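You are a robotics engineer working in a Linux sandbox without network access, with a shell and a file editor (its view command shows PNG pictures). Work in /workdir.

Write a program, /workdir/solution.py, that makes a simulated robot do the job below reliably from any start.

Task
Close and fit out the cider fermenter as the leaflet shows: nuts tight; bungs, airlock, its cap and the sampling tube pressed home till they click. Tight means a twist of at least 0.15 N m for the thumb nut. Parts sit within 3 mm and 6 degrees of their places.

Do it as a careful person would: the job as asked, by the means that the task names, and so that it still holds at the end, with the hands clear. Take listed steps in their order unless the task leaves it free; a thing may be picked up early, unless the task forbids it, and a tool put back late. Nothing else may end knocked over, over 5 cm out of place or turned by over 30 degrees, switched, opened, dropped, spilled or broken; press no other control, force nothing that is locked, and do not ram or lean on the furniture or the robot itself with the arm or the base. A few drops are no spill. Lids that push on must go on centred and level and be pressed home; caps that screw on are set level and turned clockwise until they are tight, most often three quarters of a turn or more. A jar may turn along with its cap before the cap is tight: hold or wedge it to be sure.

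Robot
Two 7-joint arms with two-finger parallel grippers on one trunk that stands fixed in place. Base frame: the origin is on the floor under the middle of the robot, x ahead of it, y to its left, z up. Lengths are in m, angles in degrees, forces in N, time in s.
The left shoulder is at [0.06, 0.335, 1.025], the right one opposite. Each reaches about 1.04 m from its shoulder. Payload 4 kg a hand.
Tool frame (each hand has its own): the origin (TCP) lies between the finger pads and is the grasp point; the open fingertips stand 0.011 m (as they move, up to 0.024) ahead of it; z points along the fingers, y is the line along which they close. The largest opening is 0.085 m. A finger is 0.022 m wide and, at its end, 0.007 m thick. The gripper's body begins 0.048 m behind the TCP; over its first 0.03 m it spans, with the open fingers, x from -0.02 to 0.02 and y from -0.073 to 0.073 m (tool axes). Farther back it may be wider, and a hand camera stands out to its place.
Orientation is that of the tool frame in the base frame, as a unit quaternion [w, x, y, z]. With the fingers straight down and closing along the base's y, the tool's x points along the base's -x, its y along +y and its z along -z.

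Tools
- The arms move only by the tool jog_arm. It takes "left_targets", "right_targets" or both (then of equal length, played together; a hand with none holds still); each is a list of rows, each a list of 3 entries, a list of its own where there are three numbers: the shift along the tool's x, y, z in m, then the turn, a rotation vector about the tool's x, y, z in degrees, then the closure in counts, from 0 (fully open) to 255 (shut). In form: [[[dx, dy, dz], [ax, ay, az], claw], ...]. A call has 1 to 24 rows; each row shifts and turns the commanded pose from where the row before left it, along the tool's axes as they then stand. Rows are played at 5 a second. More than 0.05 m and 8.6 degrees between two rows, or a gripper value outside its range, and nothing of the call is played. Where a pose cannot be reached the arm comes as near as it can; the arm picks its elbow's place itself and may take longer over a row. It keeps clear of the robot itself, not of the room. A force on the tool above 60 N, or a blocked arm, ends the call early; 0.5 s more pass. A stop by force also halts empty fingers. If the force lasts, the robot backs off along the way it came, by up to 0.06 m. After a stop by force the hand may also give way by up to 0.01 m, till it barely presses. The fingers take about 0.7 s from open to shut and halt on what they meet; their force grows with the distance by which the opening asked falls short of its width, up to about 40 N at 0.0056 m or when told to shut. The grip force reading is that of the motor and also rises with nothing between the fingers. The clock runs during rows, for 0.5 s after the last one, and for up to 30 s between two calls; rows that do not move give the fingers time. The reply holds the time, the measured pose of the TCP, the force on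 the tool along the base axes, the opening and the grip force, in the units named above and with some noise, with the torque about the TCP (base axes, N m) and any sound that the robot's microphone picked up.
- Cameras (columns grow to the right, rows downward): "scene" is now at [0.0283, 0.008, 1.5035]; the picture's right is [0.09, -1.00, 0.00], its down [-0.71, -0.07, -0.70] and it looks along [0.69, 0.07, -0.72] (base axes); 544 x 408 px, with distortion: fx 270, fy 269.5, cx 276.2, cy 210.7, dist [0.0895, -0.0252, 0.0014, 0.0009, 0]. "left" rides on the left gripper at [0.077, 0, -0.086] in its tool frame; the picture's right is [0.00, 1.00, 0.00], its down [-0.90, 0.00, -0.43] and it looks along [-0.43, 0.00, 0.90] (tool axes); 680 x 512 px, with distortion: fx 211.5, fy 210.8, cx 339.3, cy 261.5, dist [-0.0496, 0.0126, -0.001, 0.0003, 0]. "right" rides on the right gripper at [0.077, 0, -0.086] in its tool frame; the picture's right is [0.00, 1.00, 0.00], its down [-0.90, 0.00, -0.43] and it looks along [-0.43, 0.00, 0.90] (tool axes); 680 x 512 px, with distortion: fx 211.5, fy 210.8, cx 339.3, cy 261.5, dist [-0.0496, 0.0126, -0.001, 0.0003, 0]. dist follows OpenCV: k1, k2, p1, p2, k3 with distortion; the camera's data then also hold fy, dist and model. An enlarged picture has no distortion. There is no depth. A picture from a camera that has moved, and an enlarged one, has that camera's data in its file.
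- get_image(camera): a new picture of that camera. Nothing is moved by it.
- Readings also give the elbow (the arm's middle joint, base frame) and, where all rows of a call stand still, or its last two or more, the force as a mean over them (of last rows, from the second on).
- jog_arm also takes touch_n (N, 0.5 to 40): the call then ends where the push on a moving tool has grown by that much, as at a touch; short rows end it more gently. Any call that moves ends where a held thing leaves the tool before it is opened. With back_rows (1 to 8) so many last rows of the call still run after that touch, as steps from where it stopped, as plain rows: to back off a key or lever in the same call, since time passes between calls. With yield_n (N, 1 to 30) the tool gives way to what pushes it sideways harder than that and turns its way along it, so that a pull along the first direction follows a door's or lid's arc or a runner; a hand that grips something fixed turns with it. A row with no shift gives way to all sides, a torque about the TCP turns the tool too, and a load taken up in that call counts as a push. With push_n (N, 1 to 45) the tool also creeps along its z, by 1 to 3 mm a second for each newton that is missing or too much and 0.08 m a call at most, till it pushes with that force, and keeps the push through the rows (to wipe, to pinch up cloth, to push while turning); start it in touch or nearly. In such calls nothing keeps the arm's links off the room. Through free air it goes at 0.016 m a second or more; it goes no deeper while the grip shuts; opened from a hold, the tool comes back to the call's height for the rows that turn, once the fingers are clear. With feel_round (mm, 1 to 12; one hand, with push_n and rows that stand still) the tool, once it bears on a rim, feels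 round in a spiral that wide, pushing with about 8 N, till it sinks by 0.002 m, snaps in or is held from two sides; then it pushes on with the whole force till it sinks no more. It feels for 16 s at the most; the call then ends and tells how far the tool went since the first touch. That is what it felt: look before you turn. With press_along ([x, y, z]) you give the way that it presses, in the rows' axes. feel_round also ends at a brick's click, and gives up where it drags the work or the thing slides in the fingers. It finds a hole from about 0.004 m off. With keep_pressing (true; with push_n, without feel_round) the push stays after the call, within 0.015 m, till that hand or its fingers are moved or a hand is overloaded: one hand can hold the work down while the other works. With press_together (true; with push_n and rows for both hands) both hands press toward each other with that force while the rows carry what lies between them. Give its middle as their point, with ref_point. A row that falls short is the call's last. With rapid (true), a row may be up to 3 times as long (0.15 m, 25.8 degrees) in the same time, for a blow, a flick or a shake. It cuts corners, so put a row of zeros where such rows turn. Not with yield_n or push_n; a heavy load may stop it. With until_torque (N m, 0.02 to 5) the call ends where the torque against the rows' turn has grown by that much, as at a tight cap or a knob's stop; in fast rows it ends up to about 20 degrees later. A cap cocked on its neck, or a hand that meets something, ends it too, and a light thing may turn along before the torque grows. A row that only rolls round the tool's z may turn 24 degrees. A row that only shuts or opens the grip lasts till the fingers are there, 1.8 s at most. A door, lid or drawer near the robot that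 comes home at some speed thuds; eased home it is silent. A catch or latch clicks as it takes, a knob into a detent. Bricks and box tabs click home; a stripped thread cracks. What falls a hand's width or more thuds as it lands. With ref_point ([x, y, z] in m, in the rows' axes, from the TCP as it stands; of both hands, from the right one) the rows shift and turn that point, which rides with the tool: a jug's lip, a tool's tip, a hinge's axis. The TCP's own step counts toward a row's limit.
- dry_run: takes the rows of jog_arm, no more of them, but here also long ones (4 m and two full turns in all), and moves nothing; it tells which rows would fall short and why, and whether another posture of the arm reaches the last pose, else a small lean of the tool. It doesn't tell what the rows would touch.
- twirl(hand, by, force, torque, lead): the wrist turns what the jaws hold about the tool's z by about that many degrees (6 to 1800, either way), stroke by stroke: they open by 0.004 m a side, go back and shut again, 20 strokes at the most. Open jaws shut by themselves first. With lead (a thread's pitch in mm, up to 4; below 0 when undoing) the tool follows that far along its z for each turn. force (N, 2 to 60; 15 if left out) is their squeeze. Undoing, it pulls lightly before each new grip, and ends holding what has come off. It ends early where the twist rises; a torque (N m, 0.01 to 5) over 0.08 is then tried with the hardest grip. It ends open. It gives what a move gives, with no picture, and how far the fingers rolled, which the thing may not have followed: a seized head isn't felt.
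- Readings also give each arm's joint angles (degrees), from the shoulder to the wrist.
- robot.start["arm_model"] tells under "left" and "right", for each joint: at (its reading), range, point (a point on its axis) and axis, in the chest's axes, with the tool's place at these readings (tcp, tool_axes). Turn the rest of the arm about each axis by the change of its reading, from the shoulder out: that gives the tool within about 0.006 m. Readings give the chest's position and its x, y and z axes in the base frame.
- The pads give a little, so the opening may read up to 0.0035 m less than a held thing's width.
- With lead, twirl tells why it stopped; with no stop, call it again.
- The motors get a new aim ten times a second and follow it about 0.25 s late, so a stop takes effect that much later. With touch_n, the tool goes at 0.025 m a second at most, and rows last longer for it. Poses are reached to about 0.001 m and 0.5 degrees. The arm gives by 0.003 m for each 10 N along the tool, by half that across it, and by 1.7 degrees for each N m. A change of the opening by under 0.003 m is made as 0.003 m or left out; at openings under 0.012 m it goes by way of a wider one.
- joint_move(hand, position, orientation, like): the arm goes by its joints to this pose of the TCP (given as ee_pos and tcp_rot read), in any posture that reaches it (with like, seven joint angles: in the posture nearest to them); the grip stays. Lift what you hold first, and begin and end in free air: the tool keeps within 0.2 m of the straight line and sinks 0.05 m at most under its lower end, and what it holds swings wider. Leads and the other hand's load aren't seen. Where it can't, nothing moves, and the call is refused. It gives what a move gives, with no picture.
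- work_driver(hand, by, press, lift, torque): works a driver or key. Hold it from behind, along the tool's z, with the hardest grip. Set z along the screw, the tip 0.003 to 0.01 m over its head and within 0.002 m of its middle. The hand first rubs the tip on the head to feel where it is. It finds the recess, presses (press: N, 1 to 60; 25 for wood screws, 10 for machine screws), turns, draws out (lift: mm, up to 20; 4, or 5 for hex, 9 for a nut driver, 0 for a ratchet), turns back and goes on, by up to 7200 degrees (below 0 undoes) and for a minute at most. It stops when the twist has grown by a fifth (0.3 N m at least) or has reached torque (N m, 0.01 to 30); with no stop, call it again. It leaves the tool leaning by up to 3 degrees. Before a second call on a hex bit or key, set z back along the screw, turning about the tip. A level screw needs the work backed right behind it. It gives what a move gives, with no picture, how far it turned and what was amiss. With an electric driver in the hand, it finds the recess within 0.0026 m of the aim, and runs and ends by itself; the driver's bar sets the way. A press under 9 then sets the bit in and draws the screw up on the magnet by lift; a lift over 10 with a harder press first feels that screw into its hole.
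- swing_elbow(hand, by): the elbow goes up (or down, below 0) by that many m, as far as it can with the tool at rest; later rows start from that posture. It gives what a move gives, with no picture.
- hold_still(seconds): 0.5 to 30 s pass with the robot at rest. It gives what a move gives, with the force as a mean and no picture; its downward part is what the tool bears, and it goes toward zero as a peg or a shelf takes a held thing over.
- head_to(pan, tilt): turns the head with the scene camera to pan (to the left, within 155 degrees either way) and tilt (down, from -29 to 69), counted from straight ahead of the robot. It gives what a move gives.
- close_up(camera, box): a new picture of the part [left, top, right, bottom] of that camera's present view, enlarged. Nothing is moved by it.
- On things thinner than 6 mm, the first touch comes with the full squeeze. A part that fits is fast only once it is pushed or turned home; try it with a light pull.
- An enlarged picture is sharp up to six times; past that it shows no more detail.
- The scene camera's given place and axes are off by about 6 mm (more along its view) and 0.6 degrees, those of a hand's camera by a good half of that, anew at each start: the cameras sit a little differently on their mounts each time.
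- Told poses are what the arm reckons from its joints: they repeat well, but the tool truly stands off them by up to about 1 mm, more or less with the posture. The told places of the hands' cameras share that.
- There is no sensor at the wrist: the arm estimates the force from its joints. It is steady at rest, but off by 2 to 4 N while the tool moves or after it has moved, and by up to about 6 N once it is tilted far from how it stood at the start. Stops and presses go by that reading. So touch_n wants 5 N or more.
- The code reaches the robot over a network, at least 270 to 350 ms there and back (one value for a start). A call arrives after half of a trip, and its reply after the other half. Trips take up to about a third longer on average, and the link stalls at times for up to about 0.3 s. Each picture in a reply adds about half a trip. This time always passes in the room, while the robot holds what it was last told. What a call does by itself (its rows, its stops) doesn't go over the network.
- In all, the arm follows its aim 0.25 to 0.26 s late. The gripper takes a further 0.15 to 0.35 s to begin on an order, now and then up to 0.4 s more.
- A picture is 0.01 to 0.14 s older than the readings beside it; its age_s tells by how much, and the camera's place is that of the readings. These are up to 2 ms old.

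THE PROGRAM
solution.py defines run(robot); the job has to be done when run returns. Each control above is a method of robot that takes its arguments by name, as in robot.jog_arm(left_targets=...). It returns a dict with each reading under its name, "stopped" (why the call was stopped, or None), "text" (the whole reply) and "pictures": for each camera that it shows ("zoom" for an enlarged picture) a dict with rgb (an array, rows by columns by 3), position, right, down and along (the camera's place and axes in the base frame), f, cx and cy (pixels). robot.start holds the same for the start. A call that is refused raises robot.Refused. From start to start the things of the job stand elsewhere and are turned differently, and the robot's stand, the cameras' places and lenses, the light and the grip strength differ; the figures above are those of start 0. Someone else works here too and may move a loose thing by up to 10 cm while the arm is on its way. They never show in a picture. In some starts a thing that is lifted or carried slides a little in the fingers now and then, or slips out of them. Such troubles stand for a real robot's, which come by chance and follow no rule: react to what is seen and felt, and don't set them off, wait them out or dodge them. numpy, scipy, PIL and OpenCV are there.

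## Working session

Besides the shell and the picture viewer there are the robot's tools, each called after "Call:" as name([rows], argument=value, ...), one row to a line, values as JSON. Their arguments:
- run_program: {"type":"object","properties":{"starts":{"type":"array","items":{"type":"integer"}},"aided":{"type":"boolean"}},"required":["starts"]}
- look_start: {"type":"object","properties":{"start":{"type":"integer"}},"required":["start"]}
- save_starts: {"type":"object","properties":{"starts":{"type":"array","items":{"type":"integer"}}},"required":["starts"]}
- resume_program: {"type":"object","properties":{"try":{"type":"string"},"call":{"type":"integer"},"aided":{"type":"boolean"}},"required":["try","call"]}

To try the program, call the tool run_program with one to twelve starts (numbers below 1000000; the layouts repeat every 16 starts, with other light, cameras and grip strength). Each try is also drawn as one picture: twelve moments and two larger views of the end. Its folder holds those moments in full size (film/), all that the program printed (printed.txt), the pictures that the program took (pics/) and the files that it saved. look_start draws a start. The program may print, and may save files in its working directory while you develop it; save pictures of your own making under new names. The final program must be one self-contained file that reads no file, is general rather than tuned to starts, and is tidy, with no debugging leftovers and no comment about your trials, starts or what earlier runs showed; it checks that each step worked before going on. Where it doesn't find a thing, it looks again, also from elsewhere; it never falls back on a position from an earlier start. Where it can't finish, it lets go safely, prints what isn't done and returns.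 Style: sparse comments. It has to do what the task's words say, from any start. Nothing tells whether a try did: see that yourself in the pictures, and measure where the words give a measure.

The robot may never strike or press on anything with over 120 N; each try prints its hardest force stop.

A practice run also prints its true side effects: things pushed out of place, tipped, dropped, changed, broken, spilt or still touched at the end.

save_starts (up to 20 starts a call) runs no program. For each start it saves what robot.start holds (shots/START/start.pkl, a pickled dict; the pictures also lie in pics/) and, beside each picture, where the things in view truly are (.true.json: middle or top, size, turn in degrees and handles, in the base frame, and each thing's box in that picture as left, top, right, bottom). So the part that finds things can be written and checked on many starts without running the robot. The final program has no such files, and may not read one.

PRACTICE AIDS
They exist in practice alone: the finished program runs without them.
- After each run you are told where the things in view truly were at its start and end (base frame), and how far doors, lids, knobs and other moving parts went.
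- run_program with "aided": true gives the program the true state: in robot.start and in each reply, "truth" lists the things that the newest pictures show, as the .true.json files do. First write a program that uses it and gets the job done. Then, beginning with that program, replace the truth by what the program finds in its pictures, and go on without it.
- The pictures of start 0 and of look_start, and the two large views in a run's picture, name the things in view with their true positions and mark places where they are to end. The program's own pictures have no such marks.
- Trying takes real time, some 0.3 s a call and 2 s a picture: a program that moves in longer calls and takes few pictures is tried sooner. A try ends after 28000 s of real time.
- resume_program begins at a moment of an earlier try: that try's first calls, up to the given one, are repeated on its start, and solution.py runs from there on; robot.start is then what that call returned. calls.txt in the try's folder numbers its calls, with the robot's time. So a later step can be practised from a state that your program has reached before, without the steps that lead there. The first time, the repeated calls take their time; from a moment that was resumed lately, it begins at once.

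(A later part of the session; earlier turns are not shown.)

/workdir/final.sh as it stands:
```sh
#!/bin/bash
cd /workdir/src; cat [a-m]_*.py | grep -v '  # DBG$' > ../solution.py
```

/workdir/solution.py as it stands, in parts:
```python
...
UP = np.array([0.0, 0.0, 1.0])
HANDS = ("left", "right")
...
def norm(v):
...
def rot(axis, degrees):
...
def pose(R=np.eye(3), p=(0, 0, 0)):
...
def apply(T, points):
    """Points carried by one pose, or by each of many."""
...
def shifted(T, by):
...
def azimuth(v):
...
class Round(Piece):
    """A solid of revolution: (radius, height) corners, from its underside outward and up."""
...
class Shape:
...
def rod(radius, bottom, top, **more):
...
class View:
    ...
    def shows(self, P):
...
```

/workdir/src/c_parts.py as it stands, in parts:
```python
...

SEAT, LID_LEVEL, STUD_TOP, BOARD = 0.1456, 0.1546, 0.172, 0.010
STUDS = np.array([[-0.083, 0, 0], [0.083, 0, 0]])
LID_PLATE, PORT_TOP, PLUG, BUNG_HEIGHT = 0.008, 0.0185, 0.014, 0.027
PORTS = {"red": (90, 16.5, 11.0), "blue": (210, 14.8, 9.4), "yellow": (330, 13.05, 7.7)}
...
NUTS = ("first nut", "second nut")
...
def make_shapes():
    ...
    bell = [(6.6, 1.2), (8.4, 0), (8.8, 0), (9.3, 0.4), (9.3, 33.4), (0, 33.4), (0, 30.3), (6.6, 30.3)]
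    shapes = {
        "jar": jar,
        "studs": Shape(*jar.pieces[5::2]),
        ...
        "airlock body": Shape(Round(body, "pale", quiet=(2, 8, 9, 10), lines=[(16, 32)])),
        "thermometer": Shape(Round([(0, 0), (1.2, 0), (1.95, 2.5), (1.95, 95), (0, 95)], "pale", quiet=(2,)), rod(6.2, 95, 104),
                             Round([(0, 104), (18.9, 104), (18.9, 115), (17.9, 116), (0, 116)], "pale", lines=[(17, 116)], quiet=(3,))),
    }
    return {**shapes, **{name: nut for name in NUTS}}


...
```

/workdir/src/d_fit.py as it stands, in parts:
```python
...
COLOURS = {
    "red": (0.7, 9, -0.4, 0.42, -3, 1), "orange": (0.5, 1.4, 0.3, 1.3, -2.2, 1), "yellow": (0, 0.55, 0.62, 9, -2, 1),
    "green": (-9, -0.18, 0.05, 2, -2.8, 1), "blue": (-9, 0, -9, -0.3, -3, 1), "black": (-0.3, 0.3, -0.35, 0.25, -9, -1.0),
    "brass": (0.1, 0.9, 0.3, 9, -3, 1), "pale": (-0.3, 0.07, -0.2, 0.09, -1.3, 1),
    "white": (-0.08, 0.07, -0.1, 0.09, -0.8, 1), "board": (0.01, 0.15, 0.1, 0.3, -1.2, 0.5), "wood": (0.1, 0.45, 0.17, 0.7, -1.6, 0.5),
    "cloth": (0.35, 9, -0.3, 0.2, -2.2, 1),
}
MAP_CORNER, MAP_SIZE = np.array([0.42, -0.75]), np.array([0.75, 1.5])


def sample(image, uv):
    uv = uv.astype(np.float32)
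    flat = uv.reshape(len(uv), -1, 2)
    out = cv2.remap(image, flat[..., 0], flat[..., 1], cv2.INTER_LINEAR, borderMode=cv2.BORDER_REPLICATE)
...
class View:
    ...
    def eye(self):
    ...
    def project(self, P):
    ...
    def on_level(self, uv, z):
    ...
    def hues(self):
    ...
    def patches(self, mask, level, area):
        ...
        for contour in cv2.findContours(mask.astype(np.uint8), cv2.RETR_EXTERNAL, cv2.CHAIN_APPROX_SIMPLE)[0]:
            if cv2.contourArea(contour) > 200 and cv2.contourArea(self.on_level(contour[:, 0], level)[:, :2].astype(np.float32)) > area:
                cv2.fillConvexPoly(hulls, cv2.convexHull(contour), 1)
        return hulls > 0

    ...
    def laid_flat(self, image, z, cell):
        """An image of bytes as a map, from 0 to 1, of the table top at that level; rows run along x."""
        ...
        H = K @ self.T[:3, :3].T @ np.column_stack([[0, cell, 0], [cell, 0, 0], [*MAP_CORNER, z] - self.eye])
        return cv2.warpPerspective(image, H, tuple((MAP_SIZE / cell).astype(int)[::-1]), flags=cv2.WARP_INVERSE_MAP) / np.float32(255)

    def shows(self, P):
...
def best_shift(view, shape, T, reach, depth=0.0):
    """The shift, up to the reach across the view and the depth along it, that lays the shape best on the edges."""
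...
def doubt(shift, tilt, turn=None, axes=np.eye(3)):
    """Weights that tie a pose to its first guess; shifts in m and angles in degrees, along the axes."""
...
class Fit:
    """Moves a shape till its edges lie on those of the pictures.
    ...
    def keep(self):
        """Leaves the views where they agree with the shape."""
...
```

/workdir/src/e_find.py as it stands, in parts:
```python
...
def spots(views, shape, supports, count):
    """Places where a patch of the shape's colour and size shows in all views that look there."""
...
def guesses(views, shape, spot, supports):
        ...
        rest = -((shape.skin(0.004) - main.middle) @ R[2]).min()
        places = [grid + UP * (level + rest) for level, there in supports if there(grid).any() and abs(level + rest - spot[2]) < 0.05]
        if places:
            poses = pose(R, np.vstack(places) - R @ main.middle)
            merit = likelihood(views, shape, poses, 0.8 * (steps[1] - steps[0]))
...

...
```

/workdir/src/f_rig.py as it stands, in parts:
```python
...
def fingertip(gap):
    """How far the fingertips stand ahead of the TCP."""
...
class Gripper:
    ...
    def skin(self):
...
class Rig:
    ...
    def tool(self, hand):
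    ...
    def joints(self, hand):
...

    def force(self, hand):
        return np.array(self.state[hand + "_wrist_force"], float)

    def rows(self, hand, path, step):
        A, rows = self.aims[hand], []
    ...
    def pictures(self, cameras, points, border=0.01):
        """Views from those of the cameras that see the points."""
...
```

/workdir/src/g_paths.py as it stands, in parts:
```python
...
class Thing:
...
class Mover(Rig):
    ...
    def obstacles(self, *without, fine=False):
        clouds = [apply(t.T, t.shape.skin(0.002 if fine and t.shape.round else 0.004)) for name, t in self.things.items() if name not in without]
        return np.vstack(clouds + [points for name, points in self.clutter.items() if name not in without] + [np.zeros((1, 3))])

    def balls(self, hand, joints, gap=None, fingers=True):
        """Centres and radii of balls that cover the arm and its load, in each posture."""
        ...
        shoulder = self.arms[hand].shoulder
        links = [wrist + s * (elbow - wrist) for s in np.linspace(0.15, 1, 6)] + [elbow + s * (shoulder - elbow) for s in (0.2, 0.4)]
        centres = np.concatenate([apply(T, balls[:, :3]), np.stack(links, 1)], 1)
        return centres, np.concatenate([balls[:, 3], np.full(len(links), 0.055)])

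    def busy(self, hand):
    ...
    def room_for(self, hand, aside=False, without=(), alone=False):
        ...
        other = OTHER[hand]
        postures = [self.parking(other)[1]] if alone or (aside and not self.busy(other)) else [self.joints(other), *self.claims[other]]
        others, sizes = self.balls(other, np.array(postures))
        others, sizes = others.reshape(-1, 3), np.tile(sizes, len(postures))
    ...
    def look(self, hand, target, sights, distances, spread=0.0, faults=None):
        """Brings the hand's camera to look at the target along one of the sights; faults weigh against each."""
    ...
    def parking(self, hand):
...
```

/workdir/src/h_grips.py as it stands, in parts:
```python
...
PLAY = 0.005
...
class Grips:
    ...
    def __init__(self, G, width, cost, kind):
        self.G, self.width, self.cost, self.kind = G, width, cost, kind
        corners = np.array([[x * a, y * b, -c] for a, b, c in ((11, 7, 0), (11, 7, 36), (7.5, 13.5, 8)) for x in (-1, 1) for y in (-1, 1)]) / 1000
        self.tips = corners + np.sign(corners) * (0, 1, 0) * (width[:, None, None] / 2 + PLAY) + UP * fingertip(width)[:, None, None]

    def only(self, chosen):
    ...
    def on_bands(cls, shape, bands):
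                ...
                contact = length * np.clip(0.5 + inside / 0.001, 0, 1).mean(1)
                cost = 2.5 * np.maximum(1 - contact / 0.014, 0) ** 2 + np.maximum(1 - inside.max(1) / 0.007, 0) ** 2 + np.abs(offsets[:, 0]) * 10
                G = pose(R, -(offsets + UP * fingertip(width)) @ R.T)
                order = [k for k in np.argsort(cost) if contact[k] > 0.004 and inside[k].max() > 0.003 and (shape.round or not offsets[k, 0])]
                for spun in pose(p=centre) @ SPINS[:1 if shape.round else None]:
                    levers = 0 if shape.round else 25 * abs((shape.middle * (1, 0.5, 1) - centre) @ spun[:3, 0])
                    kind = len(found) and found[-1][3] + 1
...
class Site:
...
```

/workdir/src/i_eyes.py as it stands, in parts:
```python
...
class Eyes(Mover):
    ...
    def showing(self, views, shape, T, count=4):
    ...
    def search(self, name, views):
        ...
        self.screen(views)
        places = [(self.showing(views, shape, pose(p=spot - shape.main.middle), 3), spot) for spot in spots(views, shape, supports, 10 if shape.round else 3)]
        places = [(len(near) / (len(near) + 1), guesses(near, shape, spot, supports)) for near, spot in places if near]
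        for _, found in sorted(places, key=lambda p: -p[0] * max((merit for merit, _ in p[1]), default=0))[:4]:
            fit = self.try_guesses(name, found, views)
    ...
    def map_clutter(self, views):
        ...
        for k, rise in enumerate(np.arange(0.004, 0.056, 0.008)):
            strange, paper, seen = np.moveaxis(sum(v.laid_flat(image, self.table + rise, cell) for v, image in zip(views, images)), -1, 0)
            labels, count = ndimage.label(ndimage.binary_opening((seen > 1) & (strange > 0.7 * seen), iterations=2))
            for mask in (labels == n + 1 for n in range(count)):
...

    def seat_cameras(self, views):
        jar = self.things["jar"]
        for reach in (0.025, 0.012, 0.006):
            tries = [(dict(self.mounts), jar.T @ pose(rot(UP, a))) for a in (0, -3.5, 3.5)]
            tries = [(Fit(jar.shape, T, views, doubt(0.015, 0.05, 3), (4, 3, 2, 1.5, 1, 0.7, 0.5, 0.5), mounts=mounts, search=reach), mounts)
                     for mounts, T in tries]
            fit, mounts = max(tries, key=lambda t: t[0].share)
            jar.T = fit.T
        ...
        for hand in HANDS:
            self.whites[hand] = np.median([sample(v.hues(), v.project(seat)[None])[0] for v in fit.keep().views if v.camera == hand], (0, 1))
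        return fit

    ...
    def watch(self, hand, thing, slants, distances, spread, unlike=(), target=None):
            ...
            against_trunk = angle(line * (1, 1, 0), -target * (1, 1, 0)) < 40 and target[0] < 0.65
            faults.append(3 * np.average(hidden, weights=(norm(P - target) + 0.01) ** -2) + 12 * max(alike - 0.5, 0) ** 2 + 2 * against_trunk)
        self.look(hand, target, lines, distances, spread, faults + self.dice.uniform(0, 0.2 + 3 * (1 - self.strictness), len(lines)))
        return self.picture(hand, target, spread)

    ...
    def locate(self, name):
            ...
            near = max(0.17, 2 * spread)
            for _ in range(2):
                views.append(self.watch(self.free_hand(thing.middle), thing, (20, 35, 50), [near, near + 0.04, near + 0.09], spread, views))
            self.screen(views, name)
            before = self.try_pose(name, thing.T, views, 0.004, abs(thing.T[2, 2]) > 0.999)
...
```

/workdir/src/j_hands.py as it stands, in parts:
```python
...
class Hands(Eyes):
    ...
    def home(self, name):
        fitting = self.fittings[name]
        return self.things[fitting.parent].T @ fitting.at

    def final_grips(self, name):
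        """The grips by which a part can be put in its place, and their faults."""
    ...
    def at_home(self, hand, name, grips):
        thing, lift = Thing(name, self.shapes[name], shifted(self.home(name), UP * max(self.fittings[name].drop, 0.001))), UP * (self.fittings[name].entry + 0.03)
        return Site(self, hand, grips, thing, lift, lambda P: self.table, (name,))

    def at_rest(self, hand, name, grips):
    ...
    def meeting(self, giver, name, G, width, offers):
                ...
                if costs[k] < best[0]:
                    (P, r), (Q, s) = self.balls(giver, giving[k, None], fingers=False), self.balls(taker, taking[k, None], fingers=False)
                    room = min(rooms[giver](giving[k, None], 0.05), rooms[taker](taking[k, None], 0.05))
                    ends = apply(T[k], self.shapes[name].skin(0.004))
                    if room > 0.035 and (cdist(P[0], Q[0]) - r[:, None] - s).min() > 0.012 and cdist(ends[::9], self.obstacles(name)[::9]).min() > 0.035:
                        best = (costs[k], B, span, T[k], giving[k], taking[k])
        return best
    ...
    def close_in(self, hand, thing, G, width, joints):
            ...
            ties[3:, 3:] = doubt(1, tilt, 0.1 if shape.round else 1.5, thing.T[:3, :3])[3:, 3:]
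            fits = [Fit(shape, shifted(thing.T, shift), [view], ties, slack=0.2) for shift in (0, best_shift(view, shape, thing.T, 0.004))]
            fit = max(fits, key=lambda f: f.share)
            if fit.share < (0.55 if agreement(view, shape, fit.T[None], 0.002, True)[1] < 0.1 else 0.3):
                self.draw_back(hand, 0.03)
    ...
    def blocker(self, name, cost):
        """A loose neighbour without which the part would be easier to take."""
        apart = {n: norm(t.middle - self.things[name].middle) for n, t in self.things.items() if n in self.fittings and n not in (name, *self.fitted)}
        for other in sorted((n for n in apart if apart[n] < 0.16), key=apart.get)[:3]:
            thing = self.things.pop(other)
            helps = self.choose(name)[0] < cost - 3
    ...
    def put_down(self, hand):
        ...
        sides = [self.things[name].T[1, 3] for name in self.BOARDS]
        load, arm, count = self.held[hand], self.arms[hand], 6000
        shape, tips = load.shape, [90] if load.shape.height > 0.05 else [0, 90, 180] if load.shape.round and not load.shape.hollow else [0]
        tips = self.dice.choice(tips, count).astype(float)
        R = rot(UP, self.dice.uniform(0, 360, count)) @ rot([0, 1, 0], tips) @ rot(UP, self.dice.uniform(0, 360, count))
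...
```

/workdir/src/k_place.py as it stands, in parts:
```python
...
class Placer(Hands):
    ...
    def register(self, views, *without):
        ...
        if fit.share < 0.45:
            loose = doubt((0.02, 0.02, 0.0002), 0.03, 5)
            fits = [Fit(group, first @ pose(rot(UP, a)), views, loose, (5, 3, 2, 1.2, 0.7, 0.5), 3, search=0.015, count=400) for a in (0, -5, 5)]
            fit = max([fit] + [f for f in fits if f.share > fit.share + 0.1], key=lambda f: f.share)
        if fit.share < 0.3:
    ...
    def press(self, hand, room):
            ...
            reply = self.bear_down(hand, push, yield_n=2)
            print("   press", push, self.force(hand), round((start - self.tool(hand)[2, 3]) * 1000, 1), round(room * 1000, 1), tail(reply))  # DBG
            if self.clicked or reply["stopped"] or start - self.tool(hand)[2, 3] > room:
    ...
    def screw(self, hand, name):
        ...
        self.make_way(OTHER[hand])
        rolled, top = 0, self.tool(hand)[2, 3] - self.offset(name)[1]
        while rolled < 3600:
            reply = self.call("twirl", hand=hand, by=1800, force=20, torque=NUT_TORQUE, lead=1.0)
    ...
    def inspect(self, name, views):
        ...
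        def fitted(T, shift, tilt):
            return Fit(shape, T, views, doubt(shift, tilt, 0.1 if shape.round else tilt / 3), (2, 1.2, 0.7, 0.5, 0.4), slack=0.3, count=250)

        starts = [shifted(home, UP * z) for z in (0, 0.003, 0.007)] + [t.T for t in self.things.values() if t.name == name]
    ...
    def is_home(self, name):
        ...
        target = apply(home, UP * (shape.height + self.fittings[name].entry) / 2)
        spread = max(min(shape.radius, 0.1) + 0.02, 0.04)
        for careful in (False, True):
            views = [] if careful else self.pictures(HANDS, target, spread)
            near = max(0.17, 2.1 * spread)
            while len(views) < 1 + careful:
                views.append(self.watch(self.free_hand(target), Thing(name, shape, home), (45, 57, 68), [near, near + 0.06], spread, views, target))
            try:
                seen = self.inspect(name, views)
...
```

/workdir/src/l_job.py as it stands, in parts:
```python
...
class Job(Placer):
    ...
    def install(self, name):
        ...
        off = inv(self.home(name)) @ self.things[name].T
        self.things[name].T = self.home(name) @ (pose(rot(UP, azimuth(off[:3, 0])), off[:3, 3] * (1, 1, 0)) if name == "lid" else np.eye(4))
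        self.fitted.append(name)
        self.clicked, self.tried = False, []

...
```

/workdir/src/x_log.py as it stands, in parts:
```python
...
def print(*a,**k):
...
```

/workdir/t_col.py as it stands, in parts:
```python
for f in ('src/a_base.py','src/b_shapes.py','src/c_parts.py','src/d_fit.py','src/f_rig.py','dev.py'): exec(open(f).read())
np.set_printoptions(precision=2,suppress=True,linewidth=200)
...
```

```bash
cd /workdir && cp -r src bak/src7 && cp solution.py /tmp/before.py && cat sub.py && cat > /tmp/tidy.py <<'EOF'
from sub import *
sub('c_parts.py','SEAT, LID_LEVEL, STUD_TOP, BOARD = 0.1456, 0.1546, 0.172, 0.010','SEAT, LID_LEVEL, BOARD = 0.1456, 0.1546, 0.010')
sub('c_parts.py','LID_PLATE, PORT_TOP, PLUG, BUNG_HEIGHT = 0.008, 0.0185, 0.014, 0.027','LID_PLATE, PORT_TOP, PLUG = 0.008, 0.0185, 0.014')
sub('c_parts.py','''        "thermometer": Shape(Round([(0, 0), (1.2, 0), (1.95, 2.5), (1.95, 95), (0, 95)], "pale", quiet=(2,)), rod(6.2, 95, 104),
                             Round([(0, 104), (18.9, 104), (18.9, 115), (17.9, 116), (0, 116)], "pale", lines=[(17, 116)], quiet=(3,))),
''','''        "thermometer": Shape(Round([(0, 0), (1.2, 0), (1.95, 2.5), (1.95, 95), (0, 95)], "pale", quiet=(2,)),
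                             rod(6.2, 95, 104), Round(dial, "pale", lines=[(17, 116)], quiet=(3,))),
''')
sub('c_parts.py','''    shapes = {
        "jar": jar,''','''    dial = [(0, 104), (18.9, 104), (18.9, 115), (17.9, 116), (0, 116)]
    shapes = {
        "jar": jar,''')
sub('d_fit.py','''    "red": (0.7, 9, -0.4, 0.42, -3, 1), "orange": (0.5, 1.4, 0.3, 1.3, -2.2, 1), "yellow": (0, 0.55, 0.62, 9, -2, 1),
    "green": (-9, -0.18, 0.05, 2, -2.8, 1), "blue": (-9, 0, -9, -0.3, -3, 1), "black": (-0.3, 0.3, -0.35, 0.25, -9, -1.0),
    "brass": (0.1, 0.9, 0.3, 9, -3, 1), "pale": (-0.3, 0.07, -0.2, 0.09, -1.3, 1),
    "white": (-0.08, 0.07, -0.1, 0.09, -0.8, 1), "board": (0.01, 0.15, 0.1, 0.3, -1.2, 0.5), "wood": (0.1, 0.45, 0.17, 0.7, -1.6, 0.5),
    "cloth": (0.35, 9, -0.3, 0.2, -2.2, 1),
''','''    "red": (0.7, 9, -0.4, 0.42, -3, 1),
    "orange": (0.5, 1.4, 0.3, 1.3, -2.2, 1),
    "yellow": (0, 0.55, 0.62, 9, -2, 1),
    "green": (-9, -0.18, 0.05, 2, -2.8, 1),
    "blue": (-9, 0, -9, -0.3, -3, 1),
    "black": (-0.3, 0.3, -0.35, 0.25, -9, -1.0),
    "brass": (0.1, 0.9, 0.3, 9, -3, 1),
    "pale": (-0.3, 0.07, -0.2, 0.09, -1.3, 1),
    "white": (-0.08, 0.07, -0.1, 0.09, -0.8, 1),
    "board": (0.01, 0.15, 0.1, 0.3, -1.2, 0.5),
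    "wood": (0.1, 0.45, 0.17, 0.7, -1.6, 0.5),
''')
sub('d_fit.py','''            if cv2.contourArea(contour) > 200 and cv2.contourArea(self.on_level(contour[:, 0], level)[:, :2].astype(np.float32)) > area:
''','''            flat = self.on_level(contour[:, 0], level)[:, :2].astype(np.float32)
            if cv2.contourArea(contour) > 200 and cv2.contourArea(flat) > area:
''')
sub('d_fit.py','''        return cv2.warpPerspective(image, H, tuple((MAP_SIZE / cell).astype(int)[::-1]), flags=cv2.WARP_INVERSE_MAP) / np.float32(255)
''','''        size = tuple((MAP_SIZE / cell).astype(int)[::-1])
        return cv2.warpPerspective(image, H, size, flags=cv2.WARP_INVERSE_MAP) / np.float32(255)
''')
sub('e_find.py','''        places = [grid + UP * (level + rest) for level, there in supports if there(grid).any() and abs(level + rest - spot[2]) < 0.05]
''','''        places = [grid + UP * (level + rest) for level, there in supports
                  if there(grid).any() and abs(level + rest - spot[2]) < 0.05]
''')
sub('f_rig.py','''    def force(self, hand):
        return np.array(self.state[hand + "_wrist_force"], float)

''','')
sub('k_place.py','''self.force(hand)''','''self.state[hand + "_wrist_force"]''')
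sub('g_paths.py','''        clouds = [apply(t.T, t.shape.skin(0.002 if fine and t.shape.round else 0.004)) for name, t in self.things.items() if name not in without]
''','''        clouds = [apply(t.T, t.shape.skin(0.002 if fine and t.shape.round else 0.004))
                  for name, t in self.things.items() if name not in without]
''')
sub('g_paths.py','''        links = [wrist + s * (elbow - wrist) for s in np.linspace(0.15, 1, 6)] + [elbow + s * (shoulder - elbow) for s in (0.2, 0.4)]
''','''        links = [wrist + s * (elbow - wrist) for s in np.linspace(0.15, 1, 6)]
        links += [elbow + s * (shoulder - elbow) for s in (0.2, 0.4)]
''')
sub('g_paths.py','''        postures = [self.parking(other)[1]] if alone or (aside and not self.busy(other)) else [self.joints(other), *self.claims[other]]
''','''        parked = alone or (aside and not self.busy(other))
        postures = [self.parking(other)[1]] if parked else [self.joints(other), *self.claims[other]]
''')
sub('h_grips.py','''        corners = np.array([[x * a, y * b, -c] for a, b, c in ((11, 7, 0), (11, 7, 36), (7.5, 13.5, 8)) for x in (-1, 1) for y in (-1, 1)]) / 1000
        self.tips = corners + np.sign(corners) * (0, 1, 0) * (width[:, None, None] / 2 + PLAY) + UP * fingertip(width)[:, None, None]
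''','''        finger = ((11, 7, 0), (11, 7, 36), (7.5, 13.5, 8))
        corners = np.array([[x * a, y * b, -c] for a, b, c in finger for x in (-1, 1) for y in (-1, 1)]) / 1000
        width = width[:, None, None]
        self.tips = corners + np.sign(corners) * (0, 1, 0) * (width / 2 + PLAY) + UP * fingertip(width)
''')
sub('h_grips.py','''                cost = 2.5 * np.maximum(1 - contact / 0.014, 0) ** 2 + np.maximum(1 - inside.max(1) / 0.007, 0) ** 2 + np.abs(offsets[:, 0]) * 10
''','''                cost = 2.5 * np.maximum(1 - contact / 0.014, 0) ** 2 + np.maximum(1 - inside.max(1) / 0.007, 0) ** 2
                cost += np.abs(offsets[:, 0]) * 10
''')
sub('h_grips.py','''                order = [k for k in np.argsort(cost) if contact[k] > 0.004 and inside[k].max() > 0.003 and (shape.round or not offsets[k, 0])]
''','''                order = [k for k in np.argsort(cost)
                         if contact[k] > 0.004 and inside[k].max() > 0.003 and (shape.round or not offsets[k, 0])]
''')
sub('i_eyes.py','''        places = [(self.showing(views, shape, pose(p=spot - shape.main.middle), 3), spot) for spot in spots(views, shape, supports, 10 if shape.round else 3)]
''','''        places = [(self.showing(views, shape, pose(p=spot - shape.main.middle), 3), spot)
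                  for spot in spots(views, shape, supports, 10 if shape.round else 3)]
''')
sub('i_eyes.py','''            strange, paper, seen = np.moveaxis(sum(v.laid_flat(image, self.table + rise, cell) for v, image in zip(views, images)), -1, 0)
''','''            votes = sum(view.laid_flat(image, self.table + rise, cell) for view, image in zip(views, images))
            strange, paper, seen = np.moveaxis(votes, -1, 0)
''')
sub('i_eyes.py','''            tries = [(Fit(jar.shape, T, views, doubt(0.015, 0.05, 3), (4, 3, 2, 1.5, 1, 0.7, 0.5, 0.5), mounts=mounts, search=reach), mounts)
                     for mounts, T in tries]
''','''            tries = [(Fit(jar.shape, T, views, ties, reaches, mounts=mounts, search=reach), mounts) for mounts, T in tries]
''')
sub('i_eyes.py','''    def seat_cameras(self, views):
        jar = self.things["jar"]
''','''    def seat_cameras(self, views):
        jar, ties, reaches = self.things["jar"], doubt(0.015, 0.05, 3), (4, 3, 2, 1.5, 1, 0.7, 0.5, 0.5)
''')
sub('i_eyes.py','''            self.whites[hand] = np.median([sample(v.hues(), v.project(seat)[None])[0] for v in fit.keep().views if v.camera == hand], (0, 1))
''','''            hues = [sample(view.hues(), view.project(seat)[None])[0] for view in fit.keep().views if view.camera == hand]
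            self.whites[hand] = np.median(hues, (0, 1))
''')
sub('i_eyes.py','''            faults.append(3 * np.average(hidden, weights=(norm(P - target) + 0.01) ** -2) + 12 * max(alike - 0.5, 0) ** 2 + 2 * against_trunk)
        self.look(hand, target, lines, distances, spread, faults + self.dice.uniform(0, 0.2 + 3 * (1 - self.strictness), len(lines)))
''','''            unseen = np.average(hidden, weights=(norm(P - target) + 0.01) ** -2)
            faults.append(3 * unseen + 12 * max(alike - 0.5, 0) ** 2 + 2 * against_trunk)
        faults += self.dice.uniform(0, 0.2 + 3 * (1 - self.strictness), len(lines))
        self.look(hand, target, lines, distances, spread, faults)
'''.replace("faults += self.dice","faults = faults + self.dice"))
sub('i_eyes.py','''            for _ in range(2):
                views.append(self.watch(self.free_hand(thing.middle), thing, (20, 35, 50), [near, near + 0.04, near + 0.09], spread, views))
''','''            hand = self.free_hand(thing.middle)
            for _ in range(2):
                views.append(self.watch(hand, thing, (20, 35, 50), [near, near + 0.04, near + 0.09], spread, views))
''')
sub('j_hands.py','''        thing, lift = Thing(name, self.shapes[name], shifted(self.home(name), UP * max(self.fittings[name].drop, 0.001))), UP * (self.fittings[name].entry + 0.03)
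        return Site(self, hand, grips, thing, lift, lambda P: self.table, (name,))
''','''        fitting = self.fittings[name]
        thing = Thing(name, self.shapes[name], shifted(self.home(name), UP * max(fitting.drop, 0.001)))
        return Site(self, hand, grips, thing, UP * (fitting.entry + 0.03), lambda P: self.table, (name,))
''')
sub('j_hands.py','''                    (P, r), (Q, s) = self.balls(giver, giving[k, None], fingers=False), self.balls(taker, taking[k, None], fingers=False)
''','''                    P, r = self.balls(giver, giving[k, None], fingers=False)
                    Q, s = self.balls(taker, taking[k, None], fingers=False)
                    apart = (cdist(P[0], Q[0]) - r[:, None] - s).min()
''')
sub('j_hands.py','''                    if room > 0.035 and (cdist(P[0], Q[0]) - r[:, None] - s).min() > 0.012 and cdist(ends[::9], self.obstacles(name)[::9]).min() > 0.035:
''','''                    if room > 0.035 and apart > 0.012 and cdist(ends[::9], self.obstacles(name)[::9]).min() > 0.035:
''')
sub('j_hands.py','''            fits = [Fit(shape, shifted(thing.T, shift), [view], ties, slack=0.2) for shift in (0, best_shift(view, shape, thing.T, 0.004))]
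            fit = max(fits, key=lambda f: f.share)
''','''            shifts = (0, best_shift(view, shape, thing.T, 0.004))
            fit = max((Fit(shape, shifted(thing.T, shift), [view], ties, slack=0.2) for shift in shifts), key=lambda f: f.share)
''')
sub('j_hands.py','''        apart = {n: norm(t.middle - self.things[name].middle) for n, t in self.things.items() if n in self.fittings and n not in (name, *self.fitted)}
''','''        apart = {n: norm(t.middle - self.things[name].middle) for n, t in self.things.items()
                 if n in self.fittings and n not in (name, *self.fitted)}
''')
sub('j_hands.py','''        load, arm, count = self.held[hand], self.arms[hand], 6000
        shape, tips = load.shape, [90] if load.shape.height > 0.05 else [0, 90, 180] if load.shape.round and not load.shape.hollow else [0]
''','''        load, shape, arm, count = self.held[hand], self.held[hand].shape, self.arms[hand], 6000
        tips = [90] if shape.height > 0.05 else [0, 90, 180] if shape.round and not shape.hollow else [0]
''')
sub('k_place.py','''            loose = doubt((0.02, 0.02, 0.0002), 0.03, 5)
            fits = [Fit(group, first @ pose(rot(UP, a)), views, loose, (5, 3, 2, 1.2, 0.7, 0.5), 3, search=0.015, count=400) for a in (0, -5, 5)]
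''','''            loose, starts = doubt((0.02, 0.02, 0.0002), 0.03, 5), [first @ pose(rot(UP, a)) for a in (0, -5, 5)]
            fits = [Fit(group, T, views, loose, (5, 3, 2, 1.2, 0.7, 0.5), 3, search=0.015, count=400) for T in starts]
''')
sub('k_place.py','''        rolled, top = 0, self.tool(hand)[2, 3] - self.offset(name)[1]
''','''        rolled = 0
        top = self.tool(hand)[2, 3] - self.offset(name)[1]  # DBG
''')
sub('k_place.py','''            return Fit(shape, T, views, doubt(shift, tilt, 0.1 if shape.round else tilt / 3), (2, 1.2, 0.7, 0.5, 0.4), slack=0.3, count=250)
''','''            ties = doubt(shift, tilt, 0.1 if shape.round else tilt / 3)
            return Fit(shape, T, views, ties, (2, 1.2, 0.7, 0.5, 0.4), slack=0.3, count=250)
''')
sub('k_place.py','''        spread = max(min(shape.radius, 0.1) + 0.02, 0.04)
        for careful in (False, True):
            views = [] if careful else self.pictures(HANDS, target, spread)
            near = max(0.17, 2.1 * spread)
            while len(views) < 1 + careful:
                views.append(self.watch(self.free_hand(target), Thing(name, shape, home), (45, 57, 68), [near, near + 0.06], spread, views, target))
''','''        spread = max(min(shape.radius, 0.1) + 0.02, 0.04)
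        thing, near = Thing(name, shape, home), max(0.17, 2.1 * spread)
        for careful in (False, True):
            views = [] if careful else self.pictures(HANDS, target, spread)
            while len(views) < 1 + careful:
                views.append(self.watch(self.free_hand(target), thing, (45, 57, 68), [near, near + 0.06], spread, views, target))
''')
sub('l_job.py','''        self.things[name].T = self.home(name) @ (pose(rot(UP, azimuth(off[:3, 0])), off[:3, 3] * (1, 1, 0)) if name == "lid" else np.eye(4))
        self.fitted.append(name)
''','''        play = pose(rot(UP, azimuth(off[:3, 0])), off[:3, 3] * (1, 1, 0)) if name == "lid" else np.eye(4)
        self.things[name].T = self.home(name) @ play
        self.fitted.append(name)
        print(f"The {name} is {'tight' if name in NUTS else 'clicked home' if fitting.pressed and self.clicked else 'in place'}.")
''')
EOF
PYTHONPATH=/workdir python3 /tmp/tidy.py && ./final.sh && python3 lint.py; awk 'length>130 {print FILENAME": "FNR": "length}' solution.py; grep -n '"cloth"' solution.py | head -20; grep -n "STUD_TOP\|BUNG_HEIGHT\|\.force(" src/*.py *.py | head
```

```text
def sub(f,a,b,c=1):
    s=open('/workdir/src/'+f).read(); assert s.count(a)>=1,(f,a); open('/workdir/src/'+f,'w').write(s.replace(a,b) if c==0 else s.replace(a,b,c))
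def cut(f,a,b,new):
    s=open('/workdir/src/'+f).read(); i=s.index(a); j=s.index(b,i) if b else len(s); open('/workdir/src/'+f,'w').write(s[:i]+new+s[j:])
never loaded: ['_', 'run']
unused in edges {'eye'}
self.* undefined: set()
lines 2599 {120: 61, 130: 4, 140: 0, 150: 0}
solution.py: 1520: 132
solution.py: 2055: 131
solution.py: 2193: 131
solution.py: 2278: 132
1167:        self.things, self.clutter, self.table = {}, {"cloth": np.zeros((0, 3))}, None
1494:            return cdist(P[:, :2], self.clutter["cloth"][::5, :2]).min(1, initial=1) < 0.01
1603:        clouds = {"cloth": [np.zeros((0, 3))], "sheet": [np.zeros((0, 3))]}
1617:                        clouds["sheet" if sheet else "cloth"].append(np.column_stack([xy, np.full(len(xy), self.table + z)]))
1837:        without = (name, "cloth") if self.strictness < 0.75 else (name,)
1842:        thing, others = self.things[name], self.obstacles(name, "cloth")
1982:        points, cloth = self.held[hand].points[::7], cKDTree(self.clutter["cloth"][:, :2])
1989:            poses, room = self.moves(hand, ways, np.arange(0, 0.13, 0.01), "cloth")
src/x_t2.py:9:        print(f"{tag:28s} t={g.state['time']:.1f} e={np.round(e,1)} r={np.round(r,2)} q={g.joints(h)} F={g.force(h)}")
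src/x_t3.py:6:    r=g.lower(hand,-0.001); print('height',g.height(hand),tail(r),g.force(hand))
src/x_t6.py:3:    g.lower(hand,-0.001); rest=g.force(hand); print(g.height(hand),rest)
src/x_t6.py:4:    def rep(tag,r): print(tag,g.state['time'],g.tool(hand)[:3,3],round(g.height(hand)*1000,1),g.force(hand)-rest,g.state[hand+'_wrist_torque'],round(angle(g.tool(hand)[:3,2],-UP),1),tail(r))
```

```bash
cd /workdir; for n in 1520 2055 2193 2278; do sed -n ${n}p solution.py; done; ./py t_choose.py 0 2>&1 | tail -5
```

```text
        """Fits a thing to the views from a first guess, and rates the result by its edges, its colours and how much of it shows."""
        """Lays the load on a free spot on or between the boards: upright if it can stand so, else with its top towards the arm."""
        fit = Fit(self.shapes["studs"], jar.T, views, doubt((0.0004, 0.0004, 0.0001), 0.01, 0.4), (1.2, 0.8, 0.5), 0.05, count=500)
                views.append(self.watch(watcher, thing, (45, 58, 70, 80), [near, near + 0.05, near + 0.11], spread, unlike, target))
                                             ~~~~~~~~~~~~^^^^^^^^^^^^^^^^^^^
  File "/workdir/src/j_hands.py", line 30, in at_rest
    thing = self.things[name]
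            ~~~~~~~~~~~^^^^^^
KeyError: 'thermometer'
```

```bash
cd /workdir && cat t_choose.py; ./py t_choose.py 0 2>&1 | head -30
```

```text
from off import *
import sys
part=int(sys.argv[1])
for s in range(16):
    if s%2!=part: continue
    g0,V=survey(s); g=Job(Mock(s)); g.table=g0.table
    th,cl=pickle.load(open(f'/tmp/sv_sv{s}.pkl','rb'))
    g.things={n:Thing(n,g.shapes[n],T) for n,T in th.items()}; g.clutter=cl
    out=[]; t0=time.process_time()
    for name in g.fittings:
        if name==NUTS[0]: g.share_out_nuts()
        p=g.choose(name)
        if len(p)==1:
            a=g.choose_any(name); out.append(f'{name} NONE<<< any {a[0]:.1f}')
        else:
            c,hand,G,w,q,ho=p
            out.append(f"{name.split()[0][:3]+name.split()[-1][:4]} {hand[0]}{c:.1f}"+('HO' if ho else ''))
        g.things[name].T=g.home(name); g.fitted.append(name)
    print(s,' | '.join(out),f'{time.process_time()-t0:.0f}s',flush=True)
0 searing r3.4 | lidlid l0.7 | firnut l1.3 | secnut r0.4 | redbung l1.0 | blubung l0.7 | yelbung l0.6 | airbody l0.9 | belbell r1.1 | aircap r0.2 | thether r1.1 | samtube r0.3 5s
2 searing r2.2 | lidlid l0.8 | firnut l0.1 | secnut r0.2 | redbung l0.9 | blubung l0.7 | yelbung l0.5 | airbody r2.6HO | belbell l1.0 | aircap r0.1 | thether r2.6HO | samtube r0.2 8s
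4 searing r2.4 | lidlid l0.7 | firnut l1.7 | secnut r0.2 | redbung l1.0 | blubung l0.7 | yelbung l0.5 | airbody l2.0 | belbell r1.0 | aircap r0.2 | thether r3.0HO | samtube r0.2 8s
6 searing r3.8 | lidlid l0.6 | firnut l0.1 | secnut l0.6 | redbung l0.9 | blubung l0.7 | yelbung l0.4 | airbody l0.9 | belbell l0.9 | aircap l0.1 | thether r2.6HO | samtube r0.3 9s
8 searing r2.2 | lidlid l0.6 | firnut l0.7 | secnut r1.5 | redbung l0.7 | blubung l0.6 | yelbung l0.4 | airbody r5.5 | belbell r1.0 | aircap r0.4 | thether l2.6HO | samtube r0.2 8s
10 searing r3.2 | lidlid l0.6 | firnut l0.1 | secnut l3.7HO | redbung l0.7 | blubung l0.6 | yelbung l0.4 | airbody l0.9 | belbell r2.5 | aircap r0.1 | thether l2.7HO | samtube r0.2 14s
12 searing r2.1 | lidlid l0.6 | firnut l1.0 | secnut r0.2 | redbung l0.7 | blubung l0.6 | yelbung l0.4 | airbody r3.2HO | belbell l1.0 | aircap r0.1 | thether r3.0HO | samtube r0.2 10s
Traceback (most recent call last):
  File "/workdir/t_choose.py", line 12, in <module>
    p=g.choose(name)
  File "/workdir/src/j_hands.py", line 79, in choose
    for cost, k, (rest, _) in ranked(grips, [self.at_rest(hand, name, grips), self.at_home(hand, name, grips)])[:1]:
                                             ~~~~~~~~~~~~^^^^^^^^^^^^^^^^^^^
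  File "/workdir/src/j_hands.py", line 30, in at_rest
    thing = self.things[name]
            ~~~~~~~~~~~^^^^^^
KeyError: 'thermometer'
```

```bash
cd /workdir && cat > /tmp/t2.py <<'EOF'
from sub import *
sub('i_eyes.py','''"""Fits a thing to the views from a first guess, and rates the result by its edges, its colours and how much of it shows."""''','''"""Fits a thing to the views from a first guess, and rates it by its edges, its colours and how much of it shows."""''')
sub('j_hands.py','''"""Lays the load on a free spot on or between the boards: upright if it can stand so, else with its top towards the arm."""''','''"""Lays the load on a free spot on or between the boards: upright if it can stand, else with its top to the arm."""''')
sub('k_place.py','''        fit = Fit(self.shapes["studs"], jar.T, views, doubt((0.0004, 0.0004, 0.0001), 0.01, 0.4), (1.2, 0.8, 0.5), 0.05, count=500)
''','''        ties = doubt((0.0004, 0.0004, 0.0001), 0.01, 0.4)
        fit = Fit(self.shapes["studs"], jar.T, views, ties, (1.2, 0.8, 0.5), 0.05, count=500)
''')
sub('k_place.py','''                views.append(self.watch(watcher, thing, (45, 58, 70, 80), [near, near + 0.05, near + 0.11], spread, unlike, target))
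''','''                distances = [near, near + 0.05, near + 0.11]
                views.append(self.watch(watcher, thing, (45, 58, 70, 80), distances, spread, unlike, target))
''')
EOF
PYTHONPATH=/workdir python3 /tmp/t2.py && ./final.sh && python3 lint.py && cp solution.py bak/final_031.py && grep -c DBG solution.py
```

```text
never loaded: ['_', 'run']
unused in edges {'eye'}
self.* undefined: set()
lines 2601 {120: 59, 130: 0, 140: 0, 150: 0}
0
```

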